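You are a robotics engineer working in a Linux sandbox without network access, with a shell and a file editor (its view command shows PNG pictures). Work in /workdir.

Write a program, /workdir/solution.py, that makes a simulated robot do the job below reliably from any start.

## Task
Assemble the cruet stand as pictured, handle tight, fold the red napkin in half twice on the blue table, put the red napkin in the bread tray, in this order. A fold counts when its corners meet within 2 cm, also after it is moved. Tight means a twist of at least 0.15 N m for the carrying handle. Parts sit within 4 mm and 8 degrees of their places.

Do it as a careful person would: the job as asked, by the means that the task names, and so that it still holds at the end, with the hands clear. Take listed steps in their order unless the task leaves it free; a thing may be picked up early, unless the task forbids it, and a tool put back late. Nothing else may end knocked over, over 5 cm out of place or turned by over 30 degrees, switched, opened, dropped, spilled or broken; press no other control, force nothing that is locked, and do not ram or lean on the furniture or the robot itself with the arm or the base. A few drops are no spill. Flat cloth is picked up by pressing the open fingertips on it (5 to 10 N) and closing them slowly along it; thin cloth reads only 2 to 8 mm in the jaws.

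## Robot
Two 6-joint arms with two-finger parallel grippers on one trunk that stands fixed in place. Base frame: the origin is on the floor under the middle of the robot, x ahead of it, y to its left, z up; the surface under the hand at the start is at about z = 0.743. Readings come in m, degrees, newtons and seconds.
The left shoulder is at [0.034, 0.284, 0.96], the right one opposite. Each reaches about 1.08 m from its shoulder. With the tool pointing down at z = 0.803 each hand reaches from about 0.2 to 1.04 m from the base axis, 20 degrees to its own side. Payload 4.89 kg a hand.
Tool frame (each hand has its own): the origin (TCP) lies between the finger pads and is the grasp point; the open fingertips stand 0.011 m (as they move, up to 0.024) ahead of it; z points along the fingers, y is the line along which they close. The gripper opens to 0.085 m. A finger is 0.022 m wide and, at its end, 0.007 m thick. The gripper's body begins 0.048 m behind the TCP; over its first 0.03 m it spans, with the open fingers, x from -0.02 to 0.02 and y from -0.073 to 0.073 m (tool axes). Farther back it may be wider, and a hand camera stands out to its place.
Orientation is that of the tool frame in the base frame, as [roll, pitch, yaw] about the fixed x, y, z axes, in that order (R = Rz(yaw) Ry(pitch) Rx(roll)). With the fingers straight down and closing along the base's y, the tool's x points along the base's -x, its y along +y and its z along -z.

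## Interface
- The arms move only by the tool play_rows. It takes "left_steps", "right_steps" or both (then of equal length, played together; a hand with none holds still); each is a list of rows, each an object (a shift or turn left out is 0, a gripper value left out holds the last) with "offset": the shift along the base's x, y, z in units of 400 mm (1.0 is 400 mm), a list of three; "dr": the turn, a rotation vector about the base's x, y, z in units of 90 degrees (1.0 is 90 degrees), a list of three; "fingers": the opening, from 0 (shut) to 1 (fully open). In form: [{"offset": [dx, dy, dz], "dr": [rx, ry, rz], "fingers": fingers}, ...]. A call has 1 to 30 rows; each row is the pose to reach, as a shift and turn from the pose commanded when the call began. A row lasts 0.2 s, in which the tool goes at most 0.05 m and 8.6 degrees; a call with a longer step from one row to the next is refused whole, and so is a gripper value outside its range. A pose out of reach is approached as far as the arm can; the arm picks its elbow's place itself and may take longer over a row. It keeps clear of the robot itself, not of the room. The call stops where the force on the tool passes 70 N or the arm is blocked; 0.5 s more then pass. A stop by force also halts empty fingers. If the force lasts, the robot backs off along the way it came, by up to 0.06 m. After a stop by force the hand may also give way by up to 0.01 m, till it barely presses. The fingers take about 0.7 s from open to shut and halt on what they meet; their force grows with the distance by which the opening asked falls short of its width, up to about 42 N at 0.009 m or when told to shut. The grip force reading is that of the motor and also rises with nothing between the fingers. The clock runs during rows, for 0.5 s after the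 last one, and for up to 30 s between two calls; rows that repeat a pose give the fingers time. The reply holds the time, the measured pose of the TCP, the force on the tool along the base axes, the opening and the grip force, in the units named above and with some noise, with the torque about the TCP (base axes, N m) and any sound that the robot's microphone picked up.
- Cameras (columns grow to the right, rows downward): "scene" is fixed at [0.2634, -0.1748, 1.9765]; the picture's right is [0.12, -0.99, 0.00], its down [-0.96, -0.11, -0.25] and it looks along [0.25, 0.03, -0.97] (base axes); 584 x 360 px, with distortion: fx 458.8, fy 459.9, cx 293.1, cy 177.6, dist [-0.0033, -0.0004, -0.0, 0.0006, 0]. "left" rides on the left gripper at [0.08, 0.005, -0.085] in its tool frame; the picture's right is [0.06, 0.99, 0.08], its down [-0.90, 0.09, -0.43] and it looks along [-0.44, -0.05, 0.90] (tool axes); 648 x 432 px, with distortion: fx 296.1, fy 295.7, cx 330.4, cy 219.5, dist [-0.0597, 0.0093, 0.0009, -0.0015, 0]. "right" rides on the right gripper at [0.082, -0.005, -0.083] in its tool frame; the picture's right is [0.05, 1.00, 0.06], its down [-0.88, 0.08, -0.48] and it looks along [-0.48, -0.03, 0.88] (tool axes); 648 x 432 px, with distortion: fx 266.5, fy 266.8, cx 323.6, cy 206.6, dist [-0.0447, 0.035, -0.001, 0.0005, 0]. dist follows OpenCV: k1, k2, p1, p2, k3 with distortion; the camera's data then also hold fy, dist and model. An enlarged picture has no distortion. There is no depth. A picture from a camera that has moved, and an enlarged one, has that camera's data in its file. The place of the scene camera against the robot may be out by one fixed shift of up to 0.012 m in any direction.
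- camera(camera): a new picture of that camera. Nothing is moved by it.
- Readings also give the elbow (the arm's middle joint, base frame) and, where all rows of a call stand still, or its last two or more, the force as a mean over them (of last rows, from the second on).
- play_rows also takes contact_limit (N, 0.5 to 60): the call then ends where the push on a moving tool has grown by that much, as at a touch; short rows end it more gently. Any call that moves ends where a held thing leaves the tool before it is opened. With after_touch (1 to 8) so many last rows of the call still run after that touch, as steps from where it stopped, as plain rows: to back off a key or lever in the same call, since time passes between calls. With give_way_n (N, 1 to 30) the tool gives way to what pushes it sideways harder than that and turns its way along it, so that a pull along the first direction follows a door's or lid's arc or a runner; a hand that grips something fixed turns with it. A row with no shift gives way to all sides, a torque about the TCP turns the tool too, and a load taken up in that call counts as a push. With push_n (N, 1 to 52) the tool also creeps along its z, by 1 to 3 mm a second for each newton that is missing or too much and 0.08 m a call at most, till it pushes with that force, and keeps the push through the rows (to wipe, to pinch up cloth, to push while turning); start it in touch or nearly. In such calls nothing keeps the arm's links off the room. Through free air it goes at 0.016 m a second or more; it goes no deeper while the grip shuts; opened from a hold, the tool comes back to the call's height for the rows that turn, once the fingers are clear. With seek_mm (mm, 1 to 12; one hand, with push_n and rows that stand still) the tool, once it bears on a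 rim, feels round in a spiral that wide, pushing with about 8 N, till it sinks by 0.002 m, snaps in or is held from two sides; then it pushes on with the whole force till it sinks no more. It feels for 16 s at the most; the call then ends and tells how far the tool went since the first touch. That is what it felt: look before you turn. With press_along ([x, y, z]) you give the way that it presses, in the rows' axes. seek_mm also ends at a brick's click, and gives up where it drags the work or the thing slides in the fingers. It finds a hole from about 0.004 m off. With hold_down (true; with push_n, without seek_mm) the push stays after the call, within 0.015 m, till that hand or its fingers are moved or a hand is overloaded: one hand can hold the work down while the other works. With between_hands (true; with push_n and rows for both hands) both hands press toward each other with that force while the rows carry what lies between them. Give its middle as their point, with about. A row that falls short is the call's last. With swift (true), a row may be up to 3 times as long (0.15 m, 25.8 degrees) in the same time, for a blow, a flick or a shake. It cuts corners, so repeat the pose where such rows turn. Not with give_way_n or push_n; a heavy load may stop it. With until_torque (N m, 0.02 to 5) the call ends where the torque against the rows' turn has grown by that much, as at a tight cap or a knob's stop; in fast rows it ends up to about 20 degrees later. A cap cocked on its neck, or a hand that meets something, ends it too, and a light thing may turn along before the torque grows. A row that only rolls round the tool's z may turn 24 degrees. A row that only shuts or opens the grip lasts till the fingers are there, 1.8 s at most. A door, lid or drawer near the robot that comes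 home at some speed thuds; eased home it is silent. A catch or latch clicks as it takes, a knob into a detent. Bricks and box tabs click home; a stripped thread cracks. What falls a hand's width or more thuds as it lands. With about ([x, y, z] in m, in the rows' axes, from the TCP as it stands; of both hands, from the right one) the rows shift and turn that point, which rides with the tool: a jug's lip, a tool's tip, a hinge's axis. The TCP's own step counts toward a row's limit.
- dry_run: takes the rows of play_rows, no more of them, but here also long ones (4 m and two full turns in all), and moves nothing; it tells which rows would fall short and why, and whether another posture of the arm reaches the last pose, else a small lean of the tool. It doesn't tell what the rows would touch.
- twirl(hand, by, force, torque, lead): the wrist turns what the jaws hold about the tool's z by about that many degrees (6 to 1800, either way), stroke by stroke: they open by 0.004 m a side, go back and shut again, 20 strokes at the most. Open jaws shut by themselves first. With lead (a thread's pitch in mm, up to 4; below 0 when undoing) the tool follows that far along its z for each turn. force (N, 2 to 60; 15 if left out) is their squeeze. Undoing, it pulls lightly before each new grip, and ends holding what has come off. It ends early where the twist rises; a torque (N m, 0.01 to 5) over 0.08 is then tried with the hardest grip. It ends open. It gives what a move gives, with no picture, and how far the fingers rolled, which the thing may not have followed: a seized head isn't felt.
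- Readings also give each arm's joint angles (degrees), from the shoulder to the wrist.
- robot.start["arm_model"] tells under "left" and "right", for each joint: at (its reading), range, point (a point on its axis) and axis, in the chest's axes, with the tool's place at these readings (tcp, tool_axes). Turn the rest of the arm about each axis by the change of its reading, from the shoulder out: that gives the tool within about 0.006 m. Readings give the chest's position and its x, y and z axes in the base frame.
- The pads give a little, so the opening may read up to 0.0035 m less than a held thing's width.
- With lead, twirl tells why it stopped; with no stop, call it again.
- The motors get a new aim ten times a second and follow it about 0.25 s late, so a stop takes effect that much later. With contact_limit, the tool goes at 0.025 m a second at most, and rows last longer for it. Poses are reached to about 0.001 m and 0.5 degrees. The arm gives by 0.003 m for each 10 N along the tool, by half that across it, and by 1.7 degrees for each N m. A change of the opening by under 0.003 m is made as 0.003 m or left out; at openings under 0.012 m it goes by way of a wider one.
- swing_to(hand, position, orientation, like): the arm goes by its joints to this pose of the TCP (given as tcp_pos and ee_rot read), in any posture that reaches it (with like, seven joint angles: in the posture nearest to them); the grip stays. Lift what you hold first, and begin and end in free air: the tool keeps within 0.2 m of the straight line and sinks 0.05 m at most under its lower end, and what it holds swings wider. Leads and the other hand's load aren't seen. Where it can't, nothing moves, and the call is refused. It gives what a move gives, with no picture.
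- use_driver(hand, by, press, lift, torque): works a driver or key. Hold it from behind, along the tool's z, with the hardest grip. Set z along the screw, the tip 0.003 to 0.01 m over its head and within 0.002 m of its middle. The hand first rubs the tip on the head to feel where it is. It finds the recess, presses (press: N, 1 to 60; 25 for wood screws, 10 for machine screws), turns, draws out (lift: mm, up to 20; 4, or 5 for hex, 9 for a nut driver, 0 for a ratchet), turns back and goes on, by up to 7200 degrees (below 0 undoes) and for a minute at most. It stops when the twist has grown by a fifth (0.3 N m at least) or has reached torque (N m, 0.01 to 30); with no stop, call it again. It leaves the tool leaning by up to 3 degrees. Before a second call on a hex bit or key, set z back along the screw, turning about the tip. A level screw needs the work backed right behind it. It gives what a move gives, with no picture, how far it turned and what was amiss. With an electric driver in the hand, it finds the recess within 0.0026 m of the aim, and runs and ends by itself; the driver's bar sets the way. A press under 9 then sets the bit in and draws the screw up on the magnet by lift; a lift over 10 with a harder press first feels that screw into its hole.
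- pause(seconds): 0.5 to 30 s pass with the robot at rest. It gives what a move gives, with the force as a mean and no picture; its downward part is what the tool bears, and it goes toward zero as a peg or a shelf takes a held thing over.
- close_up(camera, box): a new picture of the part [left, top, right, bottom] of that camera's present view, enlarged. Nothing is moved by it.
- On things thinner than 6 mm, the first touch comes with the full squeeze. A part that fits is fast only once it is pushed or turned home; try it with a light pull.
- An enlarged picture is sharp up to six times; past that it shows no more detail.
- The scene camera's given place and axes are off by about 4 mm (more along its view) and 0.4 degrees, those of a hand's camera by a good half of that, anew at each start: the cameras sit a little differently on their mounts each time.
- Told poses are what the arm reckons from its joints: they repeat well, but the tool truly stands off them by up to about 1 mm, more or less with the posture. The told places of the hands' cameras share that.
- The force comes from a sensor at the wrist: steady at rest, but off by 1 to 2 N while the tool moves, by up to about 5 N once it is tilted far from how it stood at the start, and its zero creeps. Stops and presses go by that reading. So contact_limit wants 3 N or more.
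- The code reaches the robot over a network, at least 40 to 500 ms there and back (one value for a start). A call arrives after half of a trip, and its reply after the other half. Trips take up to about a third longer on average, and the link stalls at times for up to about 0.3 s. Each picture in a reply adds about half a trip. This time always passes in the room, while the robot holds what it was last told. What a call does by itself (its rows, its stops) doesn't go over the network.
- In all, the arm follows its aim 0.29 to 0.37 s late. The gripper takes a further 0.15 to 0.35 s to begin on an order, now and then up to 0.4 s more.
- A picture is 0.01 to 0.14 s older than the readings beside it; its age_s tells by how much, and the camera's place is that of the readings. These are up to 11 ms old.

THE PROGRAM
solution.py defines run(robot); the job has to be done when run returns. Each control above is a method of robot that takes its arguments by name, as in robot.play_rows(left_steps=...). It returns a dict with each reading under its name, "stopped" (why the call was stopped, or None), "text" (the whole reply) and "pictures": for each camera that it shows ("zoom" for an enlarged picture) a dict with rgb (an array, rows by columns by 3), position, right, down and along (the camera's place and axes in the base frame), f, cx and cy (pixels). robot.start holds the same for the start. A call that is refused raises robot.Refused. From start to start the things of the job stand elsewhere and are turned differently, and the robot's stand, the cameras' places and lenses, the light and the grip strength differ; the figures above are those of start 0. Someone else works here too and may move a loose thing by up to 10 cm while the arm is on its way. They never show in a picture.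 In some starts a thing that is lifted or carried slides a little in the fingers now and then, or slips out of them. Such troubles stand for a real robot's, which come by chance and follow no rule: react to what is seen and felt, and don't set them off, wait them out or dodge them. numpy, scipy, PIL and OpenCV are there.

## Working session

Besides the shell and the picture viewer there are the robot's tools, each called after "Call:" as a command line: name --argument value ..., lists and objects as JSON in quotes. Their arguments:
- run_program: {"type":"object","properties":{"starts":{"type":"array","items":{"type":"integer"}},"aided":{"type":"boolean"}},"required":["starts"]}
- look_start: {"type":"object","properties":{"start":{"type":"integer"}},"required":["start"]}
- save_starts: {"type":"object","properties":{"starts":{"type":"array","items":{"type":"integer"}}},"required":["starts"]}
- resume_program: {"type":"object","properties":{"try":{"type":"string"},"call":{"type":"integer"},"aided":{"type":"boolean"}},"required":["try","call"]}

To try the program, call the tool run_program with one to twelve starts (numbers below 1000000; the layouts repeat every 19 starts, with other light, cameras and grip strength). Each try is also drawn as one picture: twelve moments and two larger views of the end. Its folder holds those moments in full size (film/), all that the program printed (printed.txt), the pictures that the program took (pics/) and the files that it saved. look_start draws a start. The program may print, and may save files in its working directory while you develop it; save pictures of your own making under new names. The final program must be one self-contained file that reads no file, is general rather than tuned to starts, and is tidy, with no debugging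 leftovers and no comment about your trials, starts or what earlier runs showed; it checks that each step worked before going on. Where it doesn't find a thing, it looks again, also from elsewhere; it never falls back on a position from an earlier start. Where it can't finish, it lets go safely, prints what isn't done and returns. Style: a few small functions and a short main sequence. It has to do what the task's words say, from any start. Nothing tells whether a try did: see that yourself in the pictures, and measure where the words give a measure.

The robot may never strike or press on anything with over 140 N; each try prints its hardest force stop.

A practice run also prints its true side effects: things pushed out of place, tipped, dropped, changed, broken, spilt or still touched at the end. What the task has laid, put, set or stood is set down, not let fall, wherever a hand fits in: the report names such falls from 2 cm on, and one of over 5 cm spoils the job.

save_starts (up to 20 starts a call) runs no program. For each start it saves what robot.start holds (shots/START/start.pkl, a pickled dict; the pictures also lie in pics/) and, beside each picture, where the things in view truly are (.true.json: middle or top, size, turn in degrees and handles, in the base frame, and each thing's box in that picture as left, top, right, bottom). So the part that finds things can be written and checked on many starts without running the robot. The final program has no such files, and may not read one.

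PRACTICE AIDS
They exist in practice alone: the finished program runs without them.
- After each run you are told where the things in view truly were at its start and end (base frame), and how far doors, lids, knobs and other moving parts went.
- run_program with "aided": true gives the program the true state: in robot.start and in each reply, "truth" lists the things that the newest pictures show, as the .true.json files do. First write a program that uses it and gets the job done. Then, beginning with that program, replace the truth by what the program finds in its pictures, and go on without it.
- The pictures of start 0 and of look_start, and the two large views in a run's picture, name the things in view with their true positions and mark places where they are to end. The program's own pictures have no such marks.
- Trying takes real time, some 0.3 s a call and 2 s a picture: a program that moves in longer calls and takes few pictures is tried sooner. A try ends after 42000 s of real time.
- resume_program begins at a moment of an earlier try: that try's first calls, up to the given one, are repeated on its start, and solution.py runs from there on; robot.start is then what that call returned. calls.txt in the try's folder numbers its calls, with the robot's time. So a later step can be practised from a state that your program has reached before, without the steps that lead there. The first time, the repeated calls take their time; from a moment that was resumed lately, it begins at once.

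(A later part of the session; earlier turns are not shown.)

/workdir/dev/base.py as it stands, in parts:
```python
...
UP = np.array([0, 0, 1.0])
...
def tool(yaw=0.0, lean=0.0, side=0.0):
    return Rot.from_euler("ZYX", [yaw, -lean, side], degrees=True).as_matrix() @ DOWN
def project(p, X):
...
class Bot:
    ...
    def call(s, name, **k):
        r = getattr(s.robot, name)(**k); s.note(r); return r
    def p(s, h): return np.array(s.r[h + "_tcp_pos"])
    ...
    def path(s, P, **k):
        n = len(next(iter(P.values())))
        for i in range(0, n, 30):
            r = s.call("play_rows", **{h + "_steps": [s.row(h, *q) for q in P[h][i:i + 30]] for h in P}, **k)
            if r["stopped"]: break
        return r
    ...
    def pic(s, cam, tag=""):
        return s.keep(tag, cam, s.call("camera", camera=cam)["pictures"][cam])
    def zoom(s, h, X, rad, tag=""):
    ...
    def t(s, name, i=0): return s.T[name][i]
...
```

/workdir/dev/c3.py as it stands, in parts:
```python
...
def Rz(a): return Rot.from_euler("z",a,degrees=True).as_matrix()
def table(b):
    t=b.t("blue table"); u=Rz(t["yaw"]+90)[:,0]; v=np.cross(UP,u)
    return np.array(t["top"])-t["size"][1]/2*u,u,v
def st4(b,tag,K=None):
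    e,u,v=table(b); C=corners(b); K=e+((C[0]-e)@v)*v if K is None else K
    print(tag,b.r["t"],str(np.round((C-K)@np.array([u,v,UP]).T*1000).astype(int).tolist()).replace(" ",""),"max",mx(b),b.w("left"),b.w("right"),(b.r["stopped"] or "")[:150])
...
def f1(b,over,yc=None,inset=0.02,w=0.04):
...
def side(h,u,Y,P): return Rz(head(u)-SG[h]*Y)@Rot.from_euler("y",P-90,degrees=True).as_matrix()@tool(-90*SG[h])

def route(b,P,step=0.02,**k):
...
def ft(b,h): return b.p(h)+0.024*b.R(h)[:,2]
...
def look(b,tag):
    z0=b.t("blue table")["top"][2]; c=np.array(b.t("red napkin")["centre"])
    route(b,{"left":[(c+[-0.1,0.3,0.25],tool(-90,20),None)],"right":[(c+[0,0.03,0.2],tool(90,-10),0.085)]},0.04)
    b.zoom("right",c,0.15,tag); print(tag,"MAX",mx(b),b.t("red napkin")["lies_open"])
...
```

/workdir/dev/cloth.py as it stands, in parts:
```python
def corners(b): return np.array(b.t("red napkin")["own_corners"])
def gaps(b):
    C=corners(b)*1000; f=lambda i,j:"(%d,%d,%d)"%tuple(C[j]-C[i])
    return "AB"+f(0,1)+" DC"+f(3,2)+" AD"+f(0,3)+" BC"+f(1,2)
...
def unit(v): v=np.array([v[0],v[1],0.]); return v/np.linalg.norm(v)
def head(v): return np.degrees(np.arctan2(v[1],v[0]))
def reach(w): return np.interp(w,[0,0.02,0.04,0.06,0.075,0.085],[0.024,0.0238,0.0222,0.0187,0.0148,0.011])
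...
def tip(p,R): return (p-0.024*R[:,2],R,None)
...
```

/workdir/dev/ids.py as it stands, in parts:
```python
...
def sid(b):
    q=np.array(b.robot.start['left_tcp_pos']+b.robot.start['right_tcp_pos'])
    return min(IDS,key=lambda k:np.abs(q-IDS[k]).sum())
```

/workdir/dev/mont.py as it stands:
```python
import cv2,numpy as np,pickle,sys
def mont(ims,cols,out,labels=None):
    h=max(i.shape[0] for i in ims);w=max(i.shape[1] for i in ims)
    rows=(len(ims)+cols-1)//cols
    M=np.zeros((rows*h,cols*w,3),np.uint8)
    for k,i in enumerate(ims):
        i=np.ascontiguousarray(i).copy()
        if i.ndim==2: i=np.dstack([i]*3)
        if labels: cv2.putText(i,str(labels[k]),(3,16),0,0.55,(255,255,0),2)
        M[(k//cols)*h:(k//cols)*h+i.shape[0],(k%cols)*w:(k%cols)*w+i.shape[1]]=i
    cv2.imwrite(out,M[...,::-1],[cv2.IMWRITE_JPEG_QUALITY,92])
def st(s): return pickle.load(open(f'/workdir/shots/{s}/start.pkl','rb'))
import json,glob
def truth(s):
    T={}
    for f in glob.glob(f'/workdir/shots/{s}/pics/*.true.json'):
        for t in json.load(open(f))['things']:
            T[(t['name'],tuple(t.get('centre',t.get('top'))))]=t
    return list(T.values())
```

View /workdir/v/a.jpg

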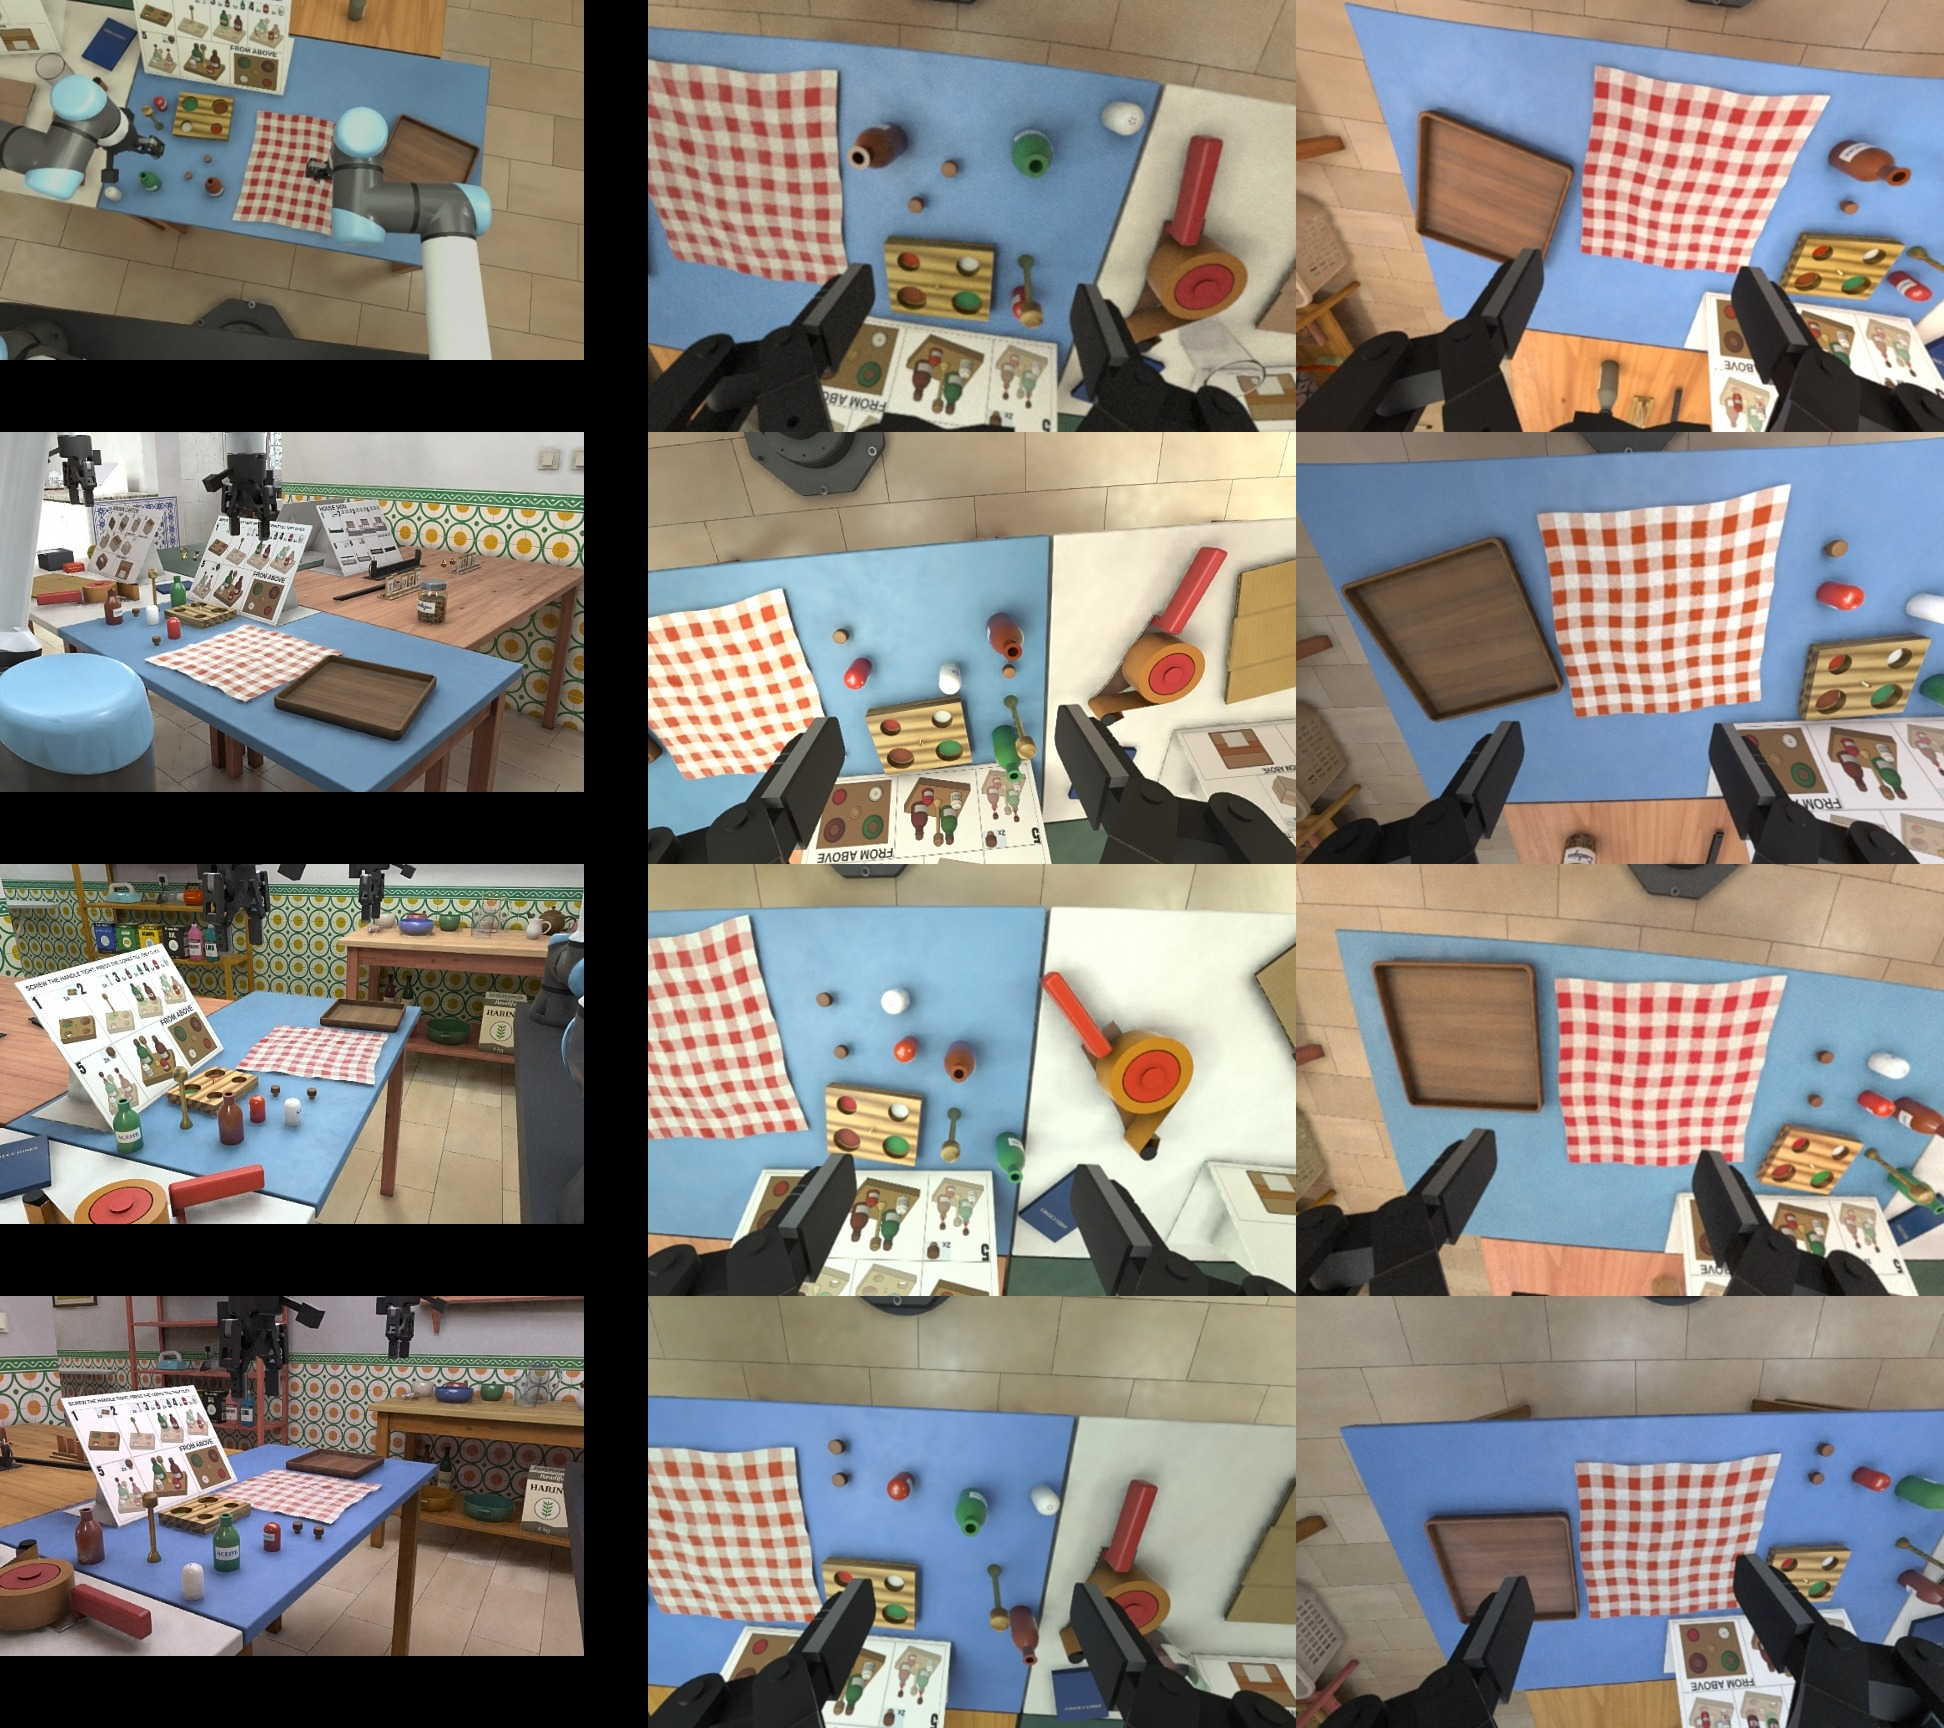

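```bash
cd /workdir && for s in 9 2 5; do echo == $s; cut -c1-420 runs/022_start$s/printed.txt | head -12; done; sed -n 12,22p runs/022_start9/calls.txt | cut -c1-300; ls runs/022_start9/film runs/022_start2/film
```

```text
== 9
(0.036, 65, 35, (20, 52), 0.06)
f1 27.6 [[-34,0,-6],[-27,-7,0],[296,3,2],[286,8,1]] max 329 0.0448 0.0452 
ROUTE 39.3 0.026 stopped in row 6 (right hand): the force on the tool passed its limit at 83 N (the readings are from after the stop); the commanded pose is now the measured one []
scooped 39.3 [[-25,-45,-1],[-19,-52,5],[304,-42,7],[295,-38,6]] max 329 0.052 0.07 stopped in row 6 (right hand): the force on the tool passed its limit at 83 N (the readings are from after the stop); the commanded pose is now the me
ROUTE 40.9 0.245 stopped in row 4 (left hand): the force on the tool passed its limit at 84 N (the readings are from after the stop); the commanded pose is now the measured one []
hang 40.9 [[-34,0,10],[-26,-7,12],[296,2,2],[286,7,1]] max 329 0.0584 0.0652 stopped in row 4 (left hand): the force on the tool passed its limit at 84 N (the readings are from after the stop); the commanded pose is now the mea
half 49.5 [[-33,0,-6],[-27,-5,0],[296,3,2],[286,8,1]] max 328 0.0568 0.0648 
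ROUTE 57.2 0.115 stopped in row 30 (left hand): the arm was blocked (forearm on something outside); the commanded pose is now the measured one []
laid 57.2 [[-33,0,-6],[-27,-5,0],[296,3,2],[286,8,1]] max 328 0.0568 0.0648 stopped in row 30 (left hand): the arm was blocked (forearm on something outside); the commanded pose is now the measured one
let 61.5 [[-33,0,-6],[-27,-5,0],[296,3,2],[286,8,1]] max 328 0.0216 0.0216 
fold MAX 328 0.52
ROUTE 73.9 0.022 stopped in row 7 (left hand): the force on the tool passed its limit at 76 N (the readings are from after the stop); the commanded pose is now the measured one []
== 2
(0.032, 72, 44, None, 0.05)
f1 26.9 [[-32,0,-2],[-25,-5,1],[298,4,2],[289,9,1]] max 330 0.0447 0.0452 
ROUTE 37.0 0.004 None []
ROUTE 40.6 0.009 None []
scooped 40.6 [[-9,-22,22],[-1,-27,24],[312,-27,1],[308,-20,0]] max 322 0.004 0.0065 
ROUTE 42.1 0.248 stopped in row 3 (right hand): the force on the tool passed its limit at 99 N (the readings are from after the stop); the commanded pose is now the measured one []
hang 42.1 [[-25,0,23],[-16,-5,27],[290,-13,2],[285,-6,1]] max 316 0.002 0.0025 stopped in row 3 (right hand): the force on the tool passed its limit at 99 N (the readings are from after the stop); the commanded pose is now the me
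half 50.5 [[152,0,156],[161,-7,160],[193,-8,2],[189,0,1]] max 162 0.002 0.002 
laid 56.7 [[191,0,26],[200,-6,30],[205,-19,1],[189,-14,1]] max 34 0.002 0.002 
let 60.7 [[185,0,7],[191,-6,9],[205,-11,1],[189,-6,1]] max 24 0.022 0.022 
fold MAX 24 0.25
ROUTE 69.7 0.02 None ["left hand out of reach, approached as far as the arm can: row 6 (row 6: the arm would meet the robot's body; short by 0.02 m and 2.0 degrees)"]
== 5
(0.032, 70, 42, (20, 52), 0.05)
f1 27.6 [[-31,0,-4],[-24,-2,2],[298,5,2],[290,10,1]] max 329 0.0449 0.0452 
ROUTE 42.0 0.008 None []
scooped 42.0 [[-9,-25,21],[-2,-28,23],[305,-28,-4],[302,-21,-5]] max 315 0.002 0.0023 
hang 48.9 [[-29,0,273],[-25,-7,267],[-11,-8,-46],[-16,9,-49]] max 322 0.0016 0.002 
half 54.1 [[152,0,159],[155,-7,153],[-15,-15,-47],[-21,0,-47]] max 269 0.0016 0.002 
trim 55.6 [[170,0,160],[174,-8,154],[-12,-13,-47],[-17,1,-47]] max 279 0.0016 0.002 
laid 60.6 [[-9,0,35],[-1,-3,37],[-15,-17,-46],[-18,-4,-46]] max 85 0.002 0.002 
ROUTE 65.7 0.006 None []
let 65.7 [[-20,0,2],[-12,-3,6],[-14,-8,-47],[-20,-1,-46]] max 53 0.0218 0.0218 
fold MAX 53 0.25
ROUTE 80.5 0.008 None []
12 35.0 s play_rows
13 37.5 s play_rows
14 39.3 s play_rows
15 39.5 s close_up
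16 40.9 s play_rows
17 41.1 s close_up
18 48.0 s play_rows
19 49.5 s play_rows
20 49.6 s camera
21 57.2 s play_rows
22 61.5 s play_rows
runs/022_start2/film:
00_0s.png
01_6s.png
02_15s.png
03_25s.png
04_33s.png
05_41s.png
06_49s.png
07_57s.png
08_64s.png
09_75s.png
10_81s.png
11_81s.png

runs/022_start9/film:
00_0s.png
01_5s.png
02_15s.png
03_24s.png
04_33s.png
05_39s.png
06_57s.png
07_65s.png
08_70s.png
09_81s.png
10_86s.png
11_90s.png
```

```bash
cd /workdir && python - <<'E'
import sys;sys.path.insert(0,'dev')
from mont import *
fs=['runs/022_start9/film/05_39s.png','runs/022_start2/film/05_41s.png','runs/022_start5/film/04_38s.png','runs/022_start9/film/04_33s.png']
ims=[cv2.imread(f)[...,::-1] for f in fs]
print([i.shape for i in ims])
mont([cv2.resize(i,None,fx=1.4,fy=1.4) for i in ims],2,'v/a.jpg')
E
```

```text
[(400, 640, 3), (400, 640, 3), (400, 640, 3), (400, 640, 3)]
```

View /workdir/v/a.jpg

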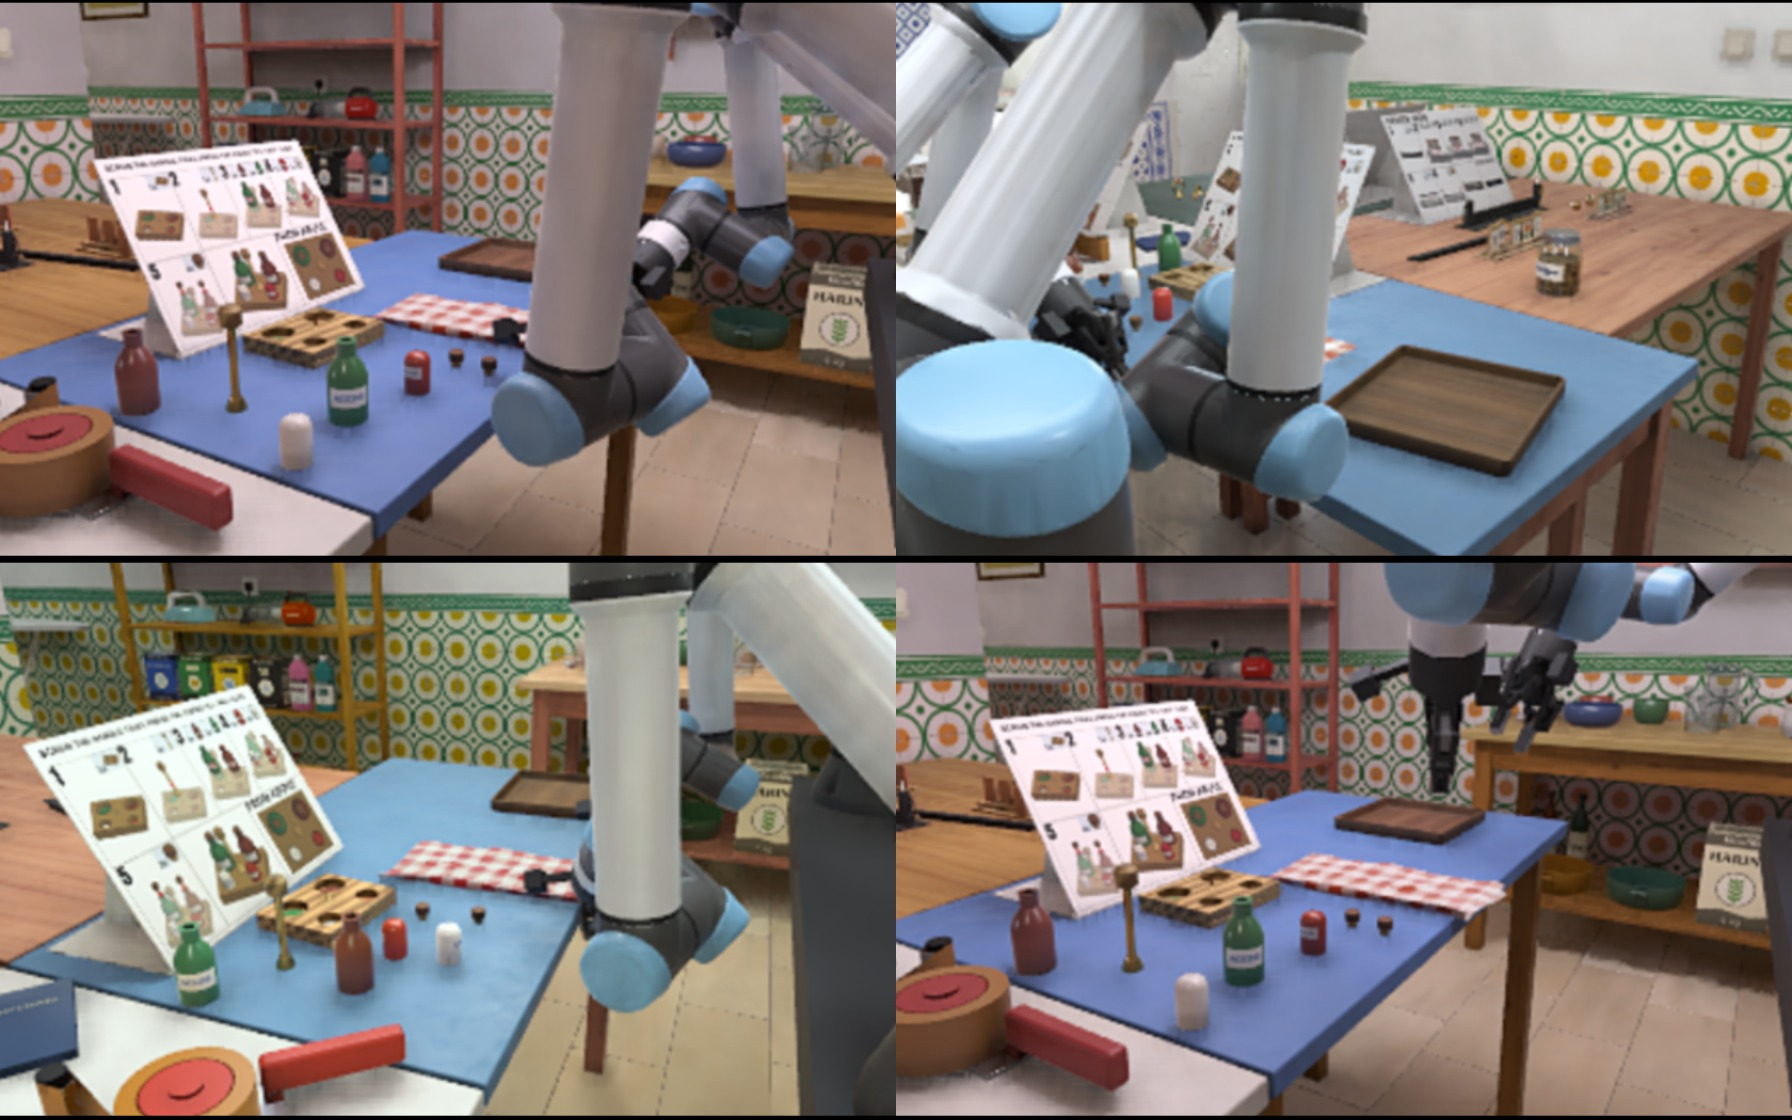

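```bash
cd /workdir && sed -n 10,20p runs/022_start5/calls.txt; python - <<'E'
import sys;sys.path.insert(0,'dev')
from mont import *
m=st(5)['arm_model']
for h in ('left','right'):
    print(h,{k:v for k,v in m[h].items() if k!='joints'} if isinstance(m[h],dict) else '')
    for j in m[h]['joints']: print(j)
E
cat > dev/e11.py <<'E'
def rep(b,tag,G):
    for h in H:
        R=b.R(h); F=np.array(b.r[h+"_contact_force"]); M=np.array(b.r[h+"_moment"])
        print(tag,h,"err",np.round((b.p(h)-G[h][0])*1000,1),"F",F,"arm(tool)",np.round(R.T@np.cross(F,M)/max(F@F,1),3),"Ftool",np.round(R.T@F,0),b.w(h),(b.r["stopped"] or "")[:60])
def main(b):
    b.pic("right"); b.pic("scene")
    e,u,v=table(b); k=corners(b)[:2].mean(0); K={"right":k,"left":k+0.16*v}
    R={h:side(h,u,70,42) for h in H}; n={h:R[h][:,1]*np.sign(R[h][2,1]) for h in H}
    T={h:e+((K[h]-e)@v-SG[h]*0.025)*v-0.015*u for h in H}
    at=lambda h,o,z,w:(T[h]+o*unit(-R[h][:,2])+z*UP+n[h]*w/2-reach(w)*R[h][:,2],R[h],w)
    for o,z,w in ((0.05,0.04,0.06),(0.045,-0.015,0.06),(0.045,-0.03,0.06),(0,-0.034,0.06),(0,0.002,0.06),(0,0.003,0.03),(0,0.003,0.0)):
        G={h:at(h,o,z,w) for h in H}; route(b,{h:[G[h],G[h]] for h in H},0.01); rep(b,(o,z,w),G)
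    b.pic("right"); b.pic("left"); b.pic("scene")
E
cat dev/base.py dev/ids.py dev/cloth.py dev/c2.py dev/c3.py dev/e11.py > solution.py
```

```text
10 27.6 s play_rows
11 33.2 s play_rows
12 36.0 s play_rows
13 38.4 s play_rows
14 42.0 s play_rows
15 42.2 s close_up
16 48.9 s play_rows
17 49.1 s close_up
18 54.1 s play_rows
19 54.2 s camera
20 55.6 s play_rows
left {'at': [-7.14, 3.07, 0.0, 93.98, 97.12, 89.96, -7.13], 'range': [[-170.0, 170.0], [-95.0, 112.0], [0.0, 0.0], [2.0, 164.0], [-66.0, 273.0], [-170.0, 170.0], [-175.0, 175.0]], 'point': [[0.06, 0.42, 0.0], [0.0772, 0.2831, 0.0], [0.0772, 0.2831, 0.0], [0.0834, 0.4159, 0.4244], [0.4695, 0.4642, 0.3763], [0.4852, 0.3382, 0.3763], [0.5846, 0.3506, 0.2764]], 'axis': [[0.0, 0.0, -1.0], [-0.1243, 0.9922, 0.0], [0.0, 0.0, 0.0], [-0.1243, 0.9922, 0.0], [0.1243, -0.9922, 0.0], [0.9922, 0.1243, 0.0012], [-0.0013, 0.0005, 1.0]], 'slides': [False, False, False, False, False, False, False], 'tcp': [0.5848, 0.3505, 0.1344], 'tool_axes': [[-1.0, -0.0003, -0.0013], [-0.0003, 1.0, -0.0005], [0.0013, -0.0005, -1.0]]}Traceback (most recent call last):
  File "<stdin>", line 6, in <module>
KeyError: 'joints'
```

Call:
resume_program --try "runs/022_start5" --call 12 --aided true

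```text
start 5: the program ran to its end; ended at 49 s after 12 calls; force stops 0; side effects: blue table is still touched; red napkin is still touched; picture: runs/023_start5/film.png
truly, at the start (base frame, m): cruet stand middle [0.75, 0.205, 0.767], turned -96.0 degrees; oil cruet middle [0.78, 0.426, 0.794], turned -137.0 degrees; vinegar cruet middle [0.63, 0.343, 0.794], turned 48.0 degrees; salt pot middle [0.553, 0.254, 0.774], turned -87.0 degrees; paprika pot middle [0.619, 0.266, 0.774], turned 90.0 degrees; cork stopper middle [0.628, 0.167, 0.76], turned 133.0 degrees; cork stopper middle [0.554, 0.151, 0.76], turned 64.0 degrees; carrying handle middle [0.73, 0.335, 0.808], turned -51.0 degrees; red napkin middle [0.632, -0.091, 0.75], its own corners [[0.447, 0.056, 0.75], [0.486, -0.265, 0.75], [0.808, -0.232, 0.75], [0.768, 0.089, 0.75]], 100% lying open; blue table top [0.746, -0.065, 0.749], turned -89.0 degrees; bread tray inside top [0.589, -0.397, 0.754], turned -87.0 degrees; bread tray middle [0.589, -0.397, 0.762], turned -87.0 degrees; red tape gun middle [0.617, 0.566, 0.778], turned 42.0 degrees
truly, at the end (base frame, m): cruet stand middle [0.75, 0.205, 0.767], turned -96.0 degrees; oil cruet middle [0.78, 0.426, 0.794], turned -137.0 degrees; vinegar cruet middle [0.63, 0.343, 0.794], turned 48.0 degrees; salt pot middle [0.553, 0.254, 0.774], turned -87.0 degrees; paprika pot middle [0.619, 0.266, 0.774], turned 90.0 degrees; cork stopper middle [0.628, 0.167, 0.76], turned 133.0 degrees; cork stopper middle [0.554, 0.151, 0.76], turned 64.0 degrees; carrying handle middle [0.73, 0.335, 0.808], turned -51.0 degrees; red napkin middle [0.582, -0.008, 0.752], its own corners [[0.42, -0.086, 0.768], [0.426, -0.087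, 0.768], [0.74, -0.085, 0.751], [0.737, -0.078, 0.75]], 51% lying open; blue table top [0.746, -0.065, 0.749], turned -89.0 degrees; bread tray inside top [0.589, -0.397, 0.754], turned -87.0 degrees; bread tray middle [0.589, -0.397, 0.762], turned -87.0 degrees
(0.05, 0.04, 0.06) left err [ 0.5  0.4 -0.4] F [-0.3 -0.5  2. ] arm(tool) [ 0.022 -0.039 -0.072] Ftool [-0.  2. -1.] 0.0608 
(0.05, 0.04, 0.06) right err [ 0.3  0.4 -0. ] F [-1.6 -0.6  1. ] arm(tool) [ 0.046 -0.015 -0.041] Ftool [-1. -0. -1.] 0.0601 
(0.045, -0.015, 0.06) left err [ 0.3 -0.1 -0.3] F [-0.6  0.7  1.9] arm(tool) [ 0.014 -0.005 -0.005] Ftool [-0.  1. -2.] 0.0608 
(0.045, -0.015, 0.06) right err [ 0.2 -0.9 -0.3] F [-1.6 -1.   0.7] arm(tool) [ 0.052 -0.032 -0.05 ] Ftool [-1.  0. -2.] 0.0601 
(0.045, -0.03, 0.06) left err [ 0.1 -0.3 -0.1] F [-0.3  1.   1.5] arm(tool) [-0.019  0.006  0.001] Ftool [ 0.  0. -2.] 0.0608 
(0.045, -0.03, 0.06) right err [-0.1  0.2  0.1] F [-1.5 -1.   1. ] arm(tool) [ 0.046 -0.021 -0.031] Ftool [-1.  0. -2.] 0.0601 
(0, -0.034, 0.06) left err [-1.6  0.9  0.2] F [-4.9  3.   2.3] arm(tool) [ 0.007 -0.023  0.002] Ftool [-3. -1. -5.] 0.0612 
(0, -0.034, 0.06) right err [-2.4 -0.6  0.1] F [-7.5 -5.6  1. ] arm(tool) [ 0.022  0.019 -0.005] Ftool [-5.  4. -6.] 0.0608 
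ROUTE 45.2 0.009 None []
(0, 0.002, 0.06) left err [-2.9 -2.8 -4.2] F [-12.6  -1.8 -10.7] arm(tool) [ 0.021 -0.02   0.009] Ftool [-12. -10.   5.] 0.0616 
(0, 0.002, 0.06) right err [-3.9  3.6 -6.7] F [-18.8   4.5 -15.6] arm(tool) [0.02  0.024 0.005] Ftool [-19.  13.   9.] 0.0612 
ROUTE 46.7 0.006 None []
(0, 0.003, 0.03) left err [-3.2 -2.2 -2.3] F [-19.6 -10.6 -15.7] arm(tool) [ 0.019 -0.011  0.024] Ftool [-22. -10.  13.] 0.0316 
(0, 0.003, 0.03) right err [-4.   3.1 -2.7] F [-30.   13.6 -22.8] arm(tool) [0.015 0.014 0.015] Ftool [-32.  15.  18.] 0.0316 
ROUTE 48.1 0.009 None []
(0, 0.003, 0.0) left err [ 6.3 -0.5  6.6] F [ -3.  -15.3   0.2] arm(tool) [ 0.006 -0.009  0.013] Ftool [-8.  9. 10.] 0.002 
(0, 0.003, 0.0) right err [-3.7  3.2 -0.8] F [-39.1  23.  -18.8] arm(tool) [0.011 0.006 0.022] Ftool [-44.   7.  20.] 0.0051
```

```bash
cd /workdir && python - <<'E'
import sys;sys.path.insert(0,'dev')
from mont import *
from base import *
for s in (0,2,5,9,12):
    T={t['name']:t for t in truth(s)}; t=T['blue table']; u=Rot.from_euler('z',t['yaw']+90,degrees=True).as_matrix()[:,0]; v=np.cross(UP,u)
    e=np.array(t['top'])-t['size'][1]/2*u
    out=[]
    for c in ('left','right','scene'):
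        p=st(s)['pictures'][c]
        for y in (-0.3,0,0.3):
            d=np.arange(-0.03,0.03,0.001); X=e+y*v+d[:,None]*u; uv=project(p,X).astype(np.float32)
            px=cv2.remap(p['rgb'],uv[None,:,0],uv[None,:,1],1)[0].astype(float); bl=px[:,2]-px[:,0]
            if px.min()>0 and bl[-15:].max()>30: out.append((c[0],y,int(d[np.argmax(bl>(bl[:5].mean()+bl.max())/2)]*1000)))
    print(s,t['size'],out)
E
```

```text
0 [1.01, 0.595] [('l', 0, -6), ('l', 0.3, -5), ('r', -0.3, -9), ('r', 0, -8), ('s', -0.3, -6), ('s', 0, -5), ('s', 0.3, -4)]
2 [1.01, 0.595] [('l', 0, -7), ('l', 0.3, -8), ('r', -0.3, -7), ('s', -0.3, -11), ('s', 0, -13), ('s', 0.3, -14)]
5 [1.01, 0.595] [('l', 0, -12), ('l', 0.3, -8), ('r', 0, -10), ('r', 0.3, -8), ('s', 0, -22), ('s', 0.3, -22)]
9 [1.01, 0.595] [('l', 0, -12), ('l', 0.3, -12), ('r', -0.3, -10), ('r', 0, -10), ('r', 0.3, -10), ('s', -0.3, -12), ('s', 0, -12), ('s', 0.3, -16)]
12 [1.01, 0.595] [('l', 0, -14), ('l', 0.3, -13), ('s', 0, -22)]
```

```bash
cd /workdir && sed -i 's|-t\["size"\]\[1\]/2\*u,u,v|-(t["size"][1]/2+0.009)*u,u,v|' dev/c3.py && grep -n "0.009)\*u" dev/c3.py && cat > dev/c4.py <<'E'
def hold(h,u,Y,P,roll=0): return side(h,u,Y,P)@Rz(-SG[h]*roll)
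def upn(R): return R[:,1]*np.sign(R[2,1])
def scoop2(b,K,Y=78,P=50,gap=0.015,ins=0.024,w=0.075,tag=""):
    e,u,v=table(b); R={h:side(h,u,Y,P) for h in K}
    T={h:e+((K[h]-e)@v-SG[h]*ins)*v-gap*u for h in K}
    at=lambda h,o,z,w:(T[h]+o*unit(-R[h][:,2])+z*UP+upn(R[h])*w/2-reach(w)*R[h][:,2],R[h],w)
    route(b,{h:[(np.array([0.5,T[h][1]+0.1*SG[h],e[2]+0.22]),tool(-90*SG[h],20),w),at(h,0.06,0.1,w),at(h,0.06,0.04,w)] for h in K},0.04)
    for h in K:
        route(b,{h:[at(h,o,z,w) for o,z in ((0.045,-0.035),(0,-0.038))]}); F=b.r[h+"_contact_force"]
        route(b,{h:[at(h,0,0.003,w)]+[at(h,0,0.004,x) for x in (0.06,0.05,0.04,0.03,0.02,0,0,0,0)]},0.008)
        print(h,F,b.r[h+"_contact_force"],b.w(h))
    st4(b,tag+"scooped",ft(b,"right")); b.zoom("right",T["right"],0.07,tag+"held")
    return T
def letgo2(b,hs,up=0.7):
    n={h:upn(b.R(h)) for h in hs}
    route(b,{h:[(b.p(h)+n[h]*x,b.R(h),0.022) for x in (0,0,0.003,0.008,0.01)]+[(b.p(h)+0.01*n[h]+x*unit(-b.R(h)[:,2])+z*UP,b.R(h),None) for x,z in ((0.03,0.03*up),(0.05,0.07))] for h in hs},0.01)
def f2b(b,apex,Pe):
    e,u,v=table(b); k=corners(b)[:2].mean(0); T=scoop2(b,{"left":k+0.161*v,"right":k})
    at=lambda h,d,z,Y,P,r:tip(T[h]+d+z*UP,hold(h,u,Y,P,r))
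    route(b,{h:[at(h,0.005*u,0.025,78,52,25),at(h,0.05*u,0.075,82,60,85),at(h,apex[0]*u,apex[1],85,Pe,115)] for h in H}); st4(b,"apex",e+((k-e)@v)*v)
    d=(corners(b)[2:].mean(0)-k)*[1,1,0]
    route(b,{h:[at(h,d-0.04*u,0.05,90,Pe,150)] for h in H}); st4(b,"near",e+((k-e)@v)*v); b.pic("right","near"); b.pic("left","near")
    d=(corners(b)[2:].mean(0)-k)*[1,1,0]
    route(b,{h:[at(h,d,0.014,90,Pe,172)] for h in H},0.012); st4(b,"laid",e+((k-e)@v)*v)
    letgo2(b,H); st4(b,"let",e+((k-e)@v)*v)
def spin(b,over,push=4):
    e,u,v=table(b); k=corners(b).mean(0); k[2]=e[2]; c=k-0.08*u+0.07*v; h="right"
    c2=e+(np.clip(0.04,c[1]-0.03,c[1])-e[1])/v[1]*v+(0.07-over)*u
    R=tool(head(u)+90)
    route(b,{h:[(c+0.06*UP,R,0.085),(c+0.025*UP,R,0.085)]},0.04)
    n=14; b.call("play_rows",right_steps=[{}]*6+[{"offset":list((c2-c)*t/0.4),"dr":[0,0,-t]} for t in np.r_[np.arange(1,n+1)/n,1]],push_n=push)
    route(b,{h:[(b.p(h)+0.1*UP,b.R(h),None)]}); st4(b,"spun"); b.pic(h,"spun")
def carry1(b,mode):
    e,u,v=table(b); h="right"; T=scoop2(b,{h:corners(b).mean(0)},tag="t ")[h]; R=b.R(h)
    t=b.t("bread tray inside"); c=np.r_[t["top"][:2],e[2]]; u2=Rz(t["yaw"]+90)[:,0]; v2=np.cross(UP,u2)
    E=c-0.058*u2+0.07*v2; dg=unit(u2-v2); Re=side(h,u2,-12,58)
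    sw=Rot.from_rotvec(np.radians(mode)*np.cross(UP,dg)).as_matrix()
    Rh=sw@side(h,u2,-12,50-0.55*mode); Rh0=Rz(90+head(u)-head(u2))@Rh
    route(b,{h:[tip(T+0.02*UP,R),tip(T+0.07*unit(u+v)+0.12*UP,Rh0),tip(T+0.12*unit(u+v)+0.26*UP,Rh0),tip(E+0.2*dg+0.26*UP,Rh)]})
    b.zoom("scene",ft(b,h)-0.1*UP,0.2,"hang"); print("centre",np.array(b.t("red napkin")["centre"])-ft(b,h))
    route(b,{h:[tip(E+0.2*dg+0.225*UP,Rh),tip(E+0.1*dg+0.13*UP,Rh)]},0.012); b.zoom("scene",c,0.2,"half")
    route(b,{h:[tip(E+0.02*dg+0.04*UP,Re),tip(E+0.016*UP,Re)]},0.012); st4(b,"t laid",ft(b,h))
    letgo2(b,[h]); st4(b,"t let",c)
E
cat > dev/e12.py <<'E'
def cs(b,tag):
    if b.r["stopped"]: print(tag,gaps(b),b.r["stopped"])
V={2:(0.024,(0.13,0.125),68,0),5:(0.024,(0.15,0.125),68,40),9:(0.027,(0.15,0.11),62,60),12:(0.027,(0.13,0.11),62,20)}
def main(b):
    ov,apex,Pe,mode=V[sid(b)]; print(V[sid(b)])
    f1(b,ov); f2b(b,apex,Pe); look(b,"fold"); spin(b,ov); carry1(b,mode); look(b,"tray")
E
cat dev/base.py dev/ids.py dev/cloth.py dev/c2.py dev/c3.py dev/c4.py dev/e12.py > solution.py
```

```text
5:    return np.array(t["top"])-(t["size"][1]/2+0.009)*u,u,v
```

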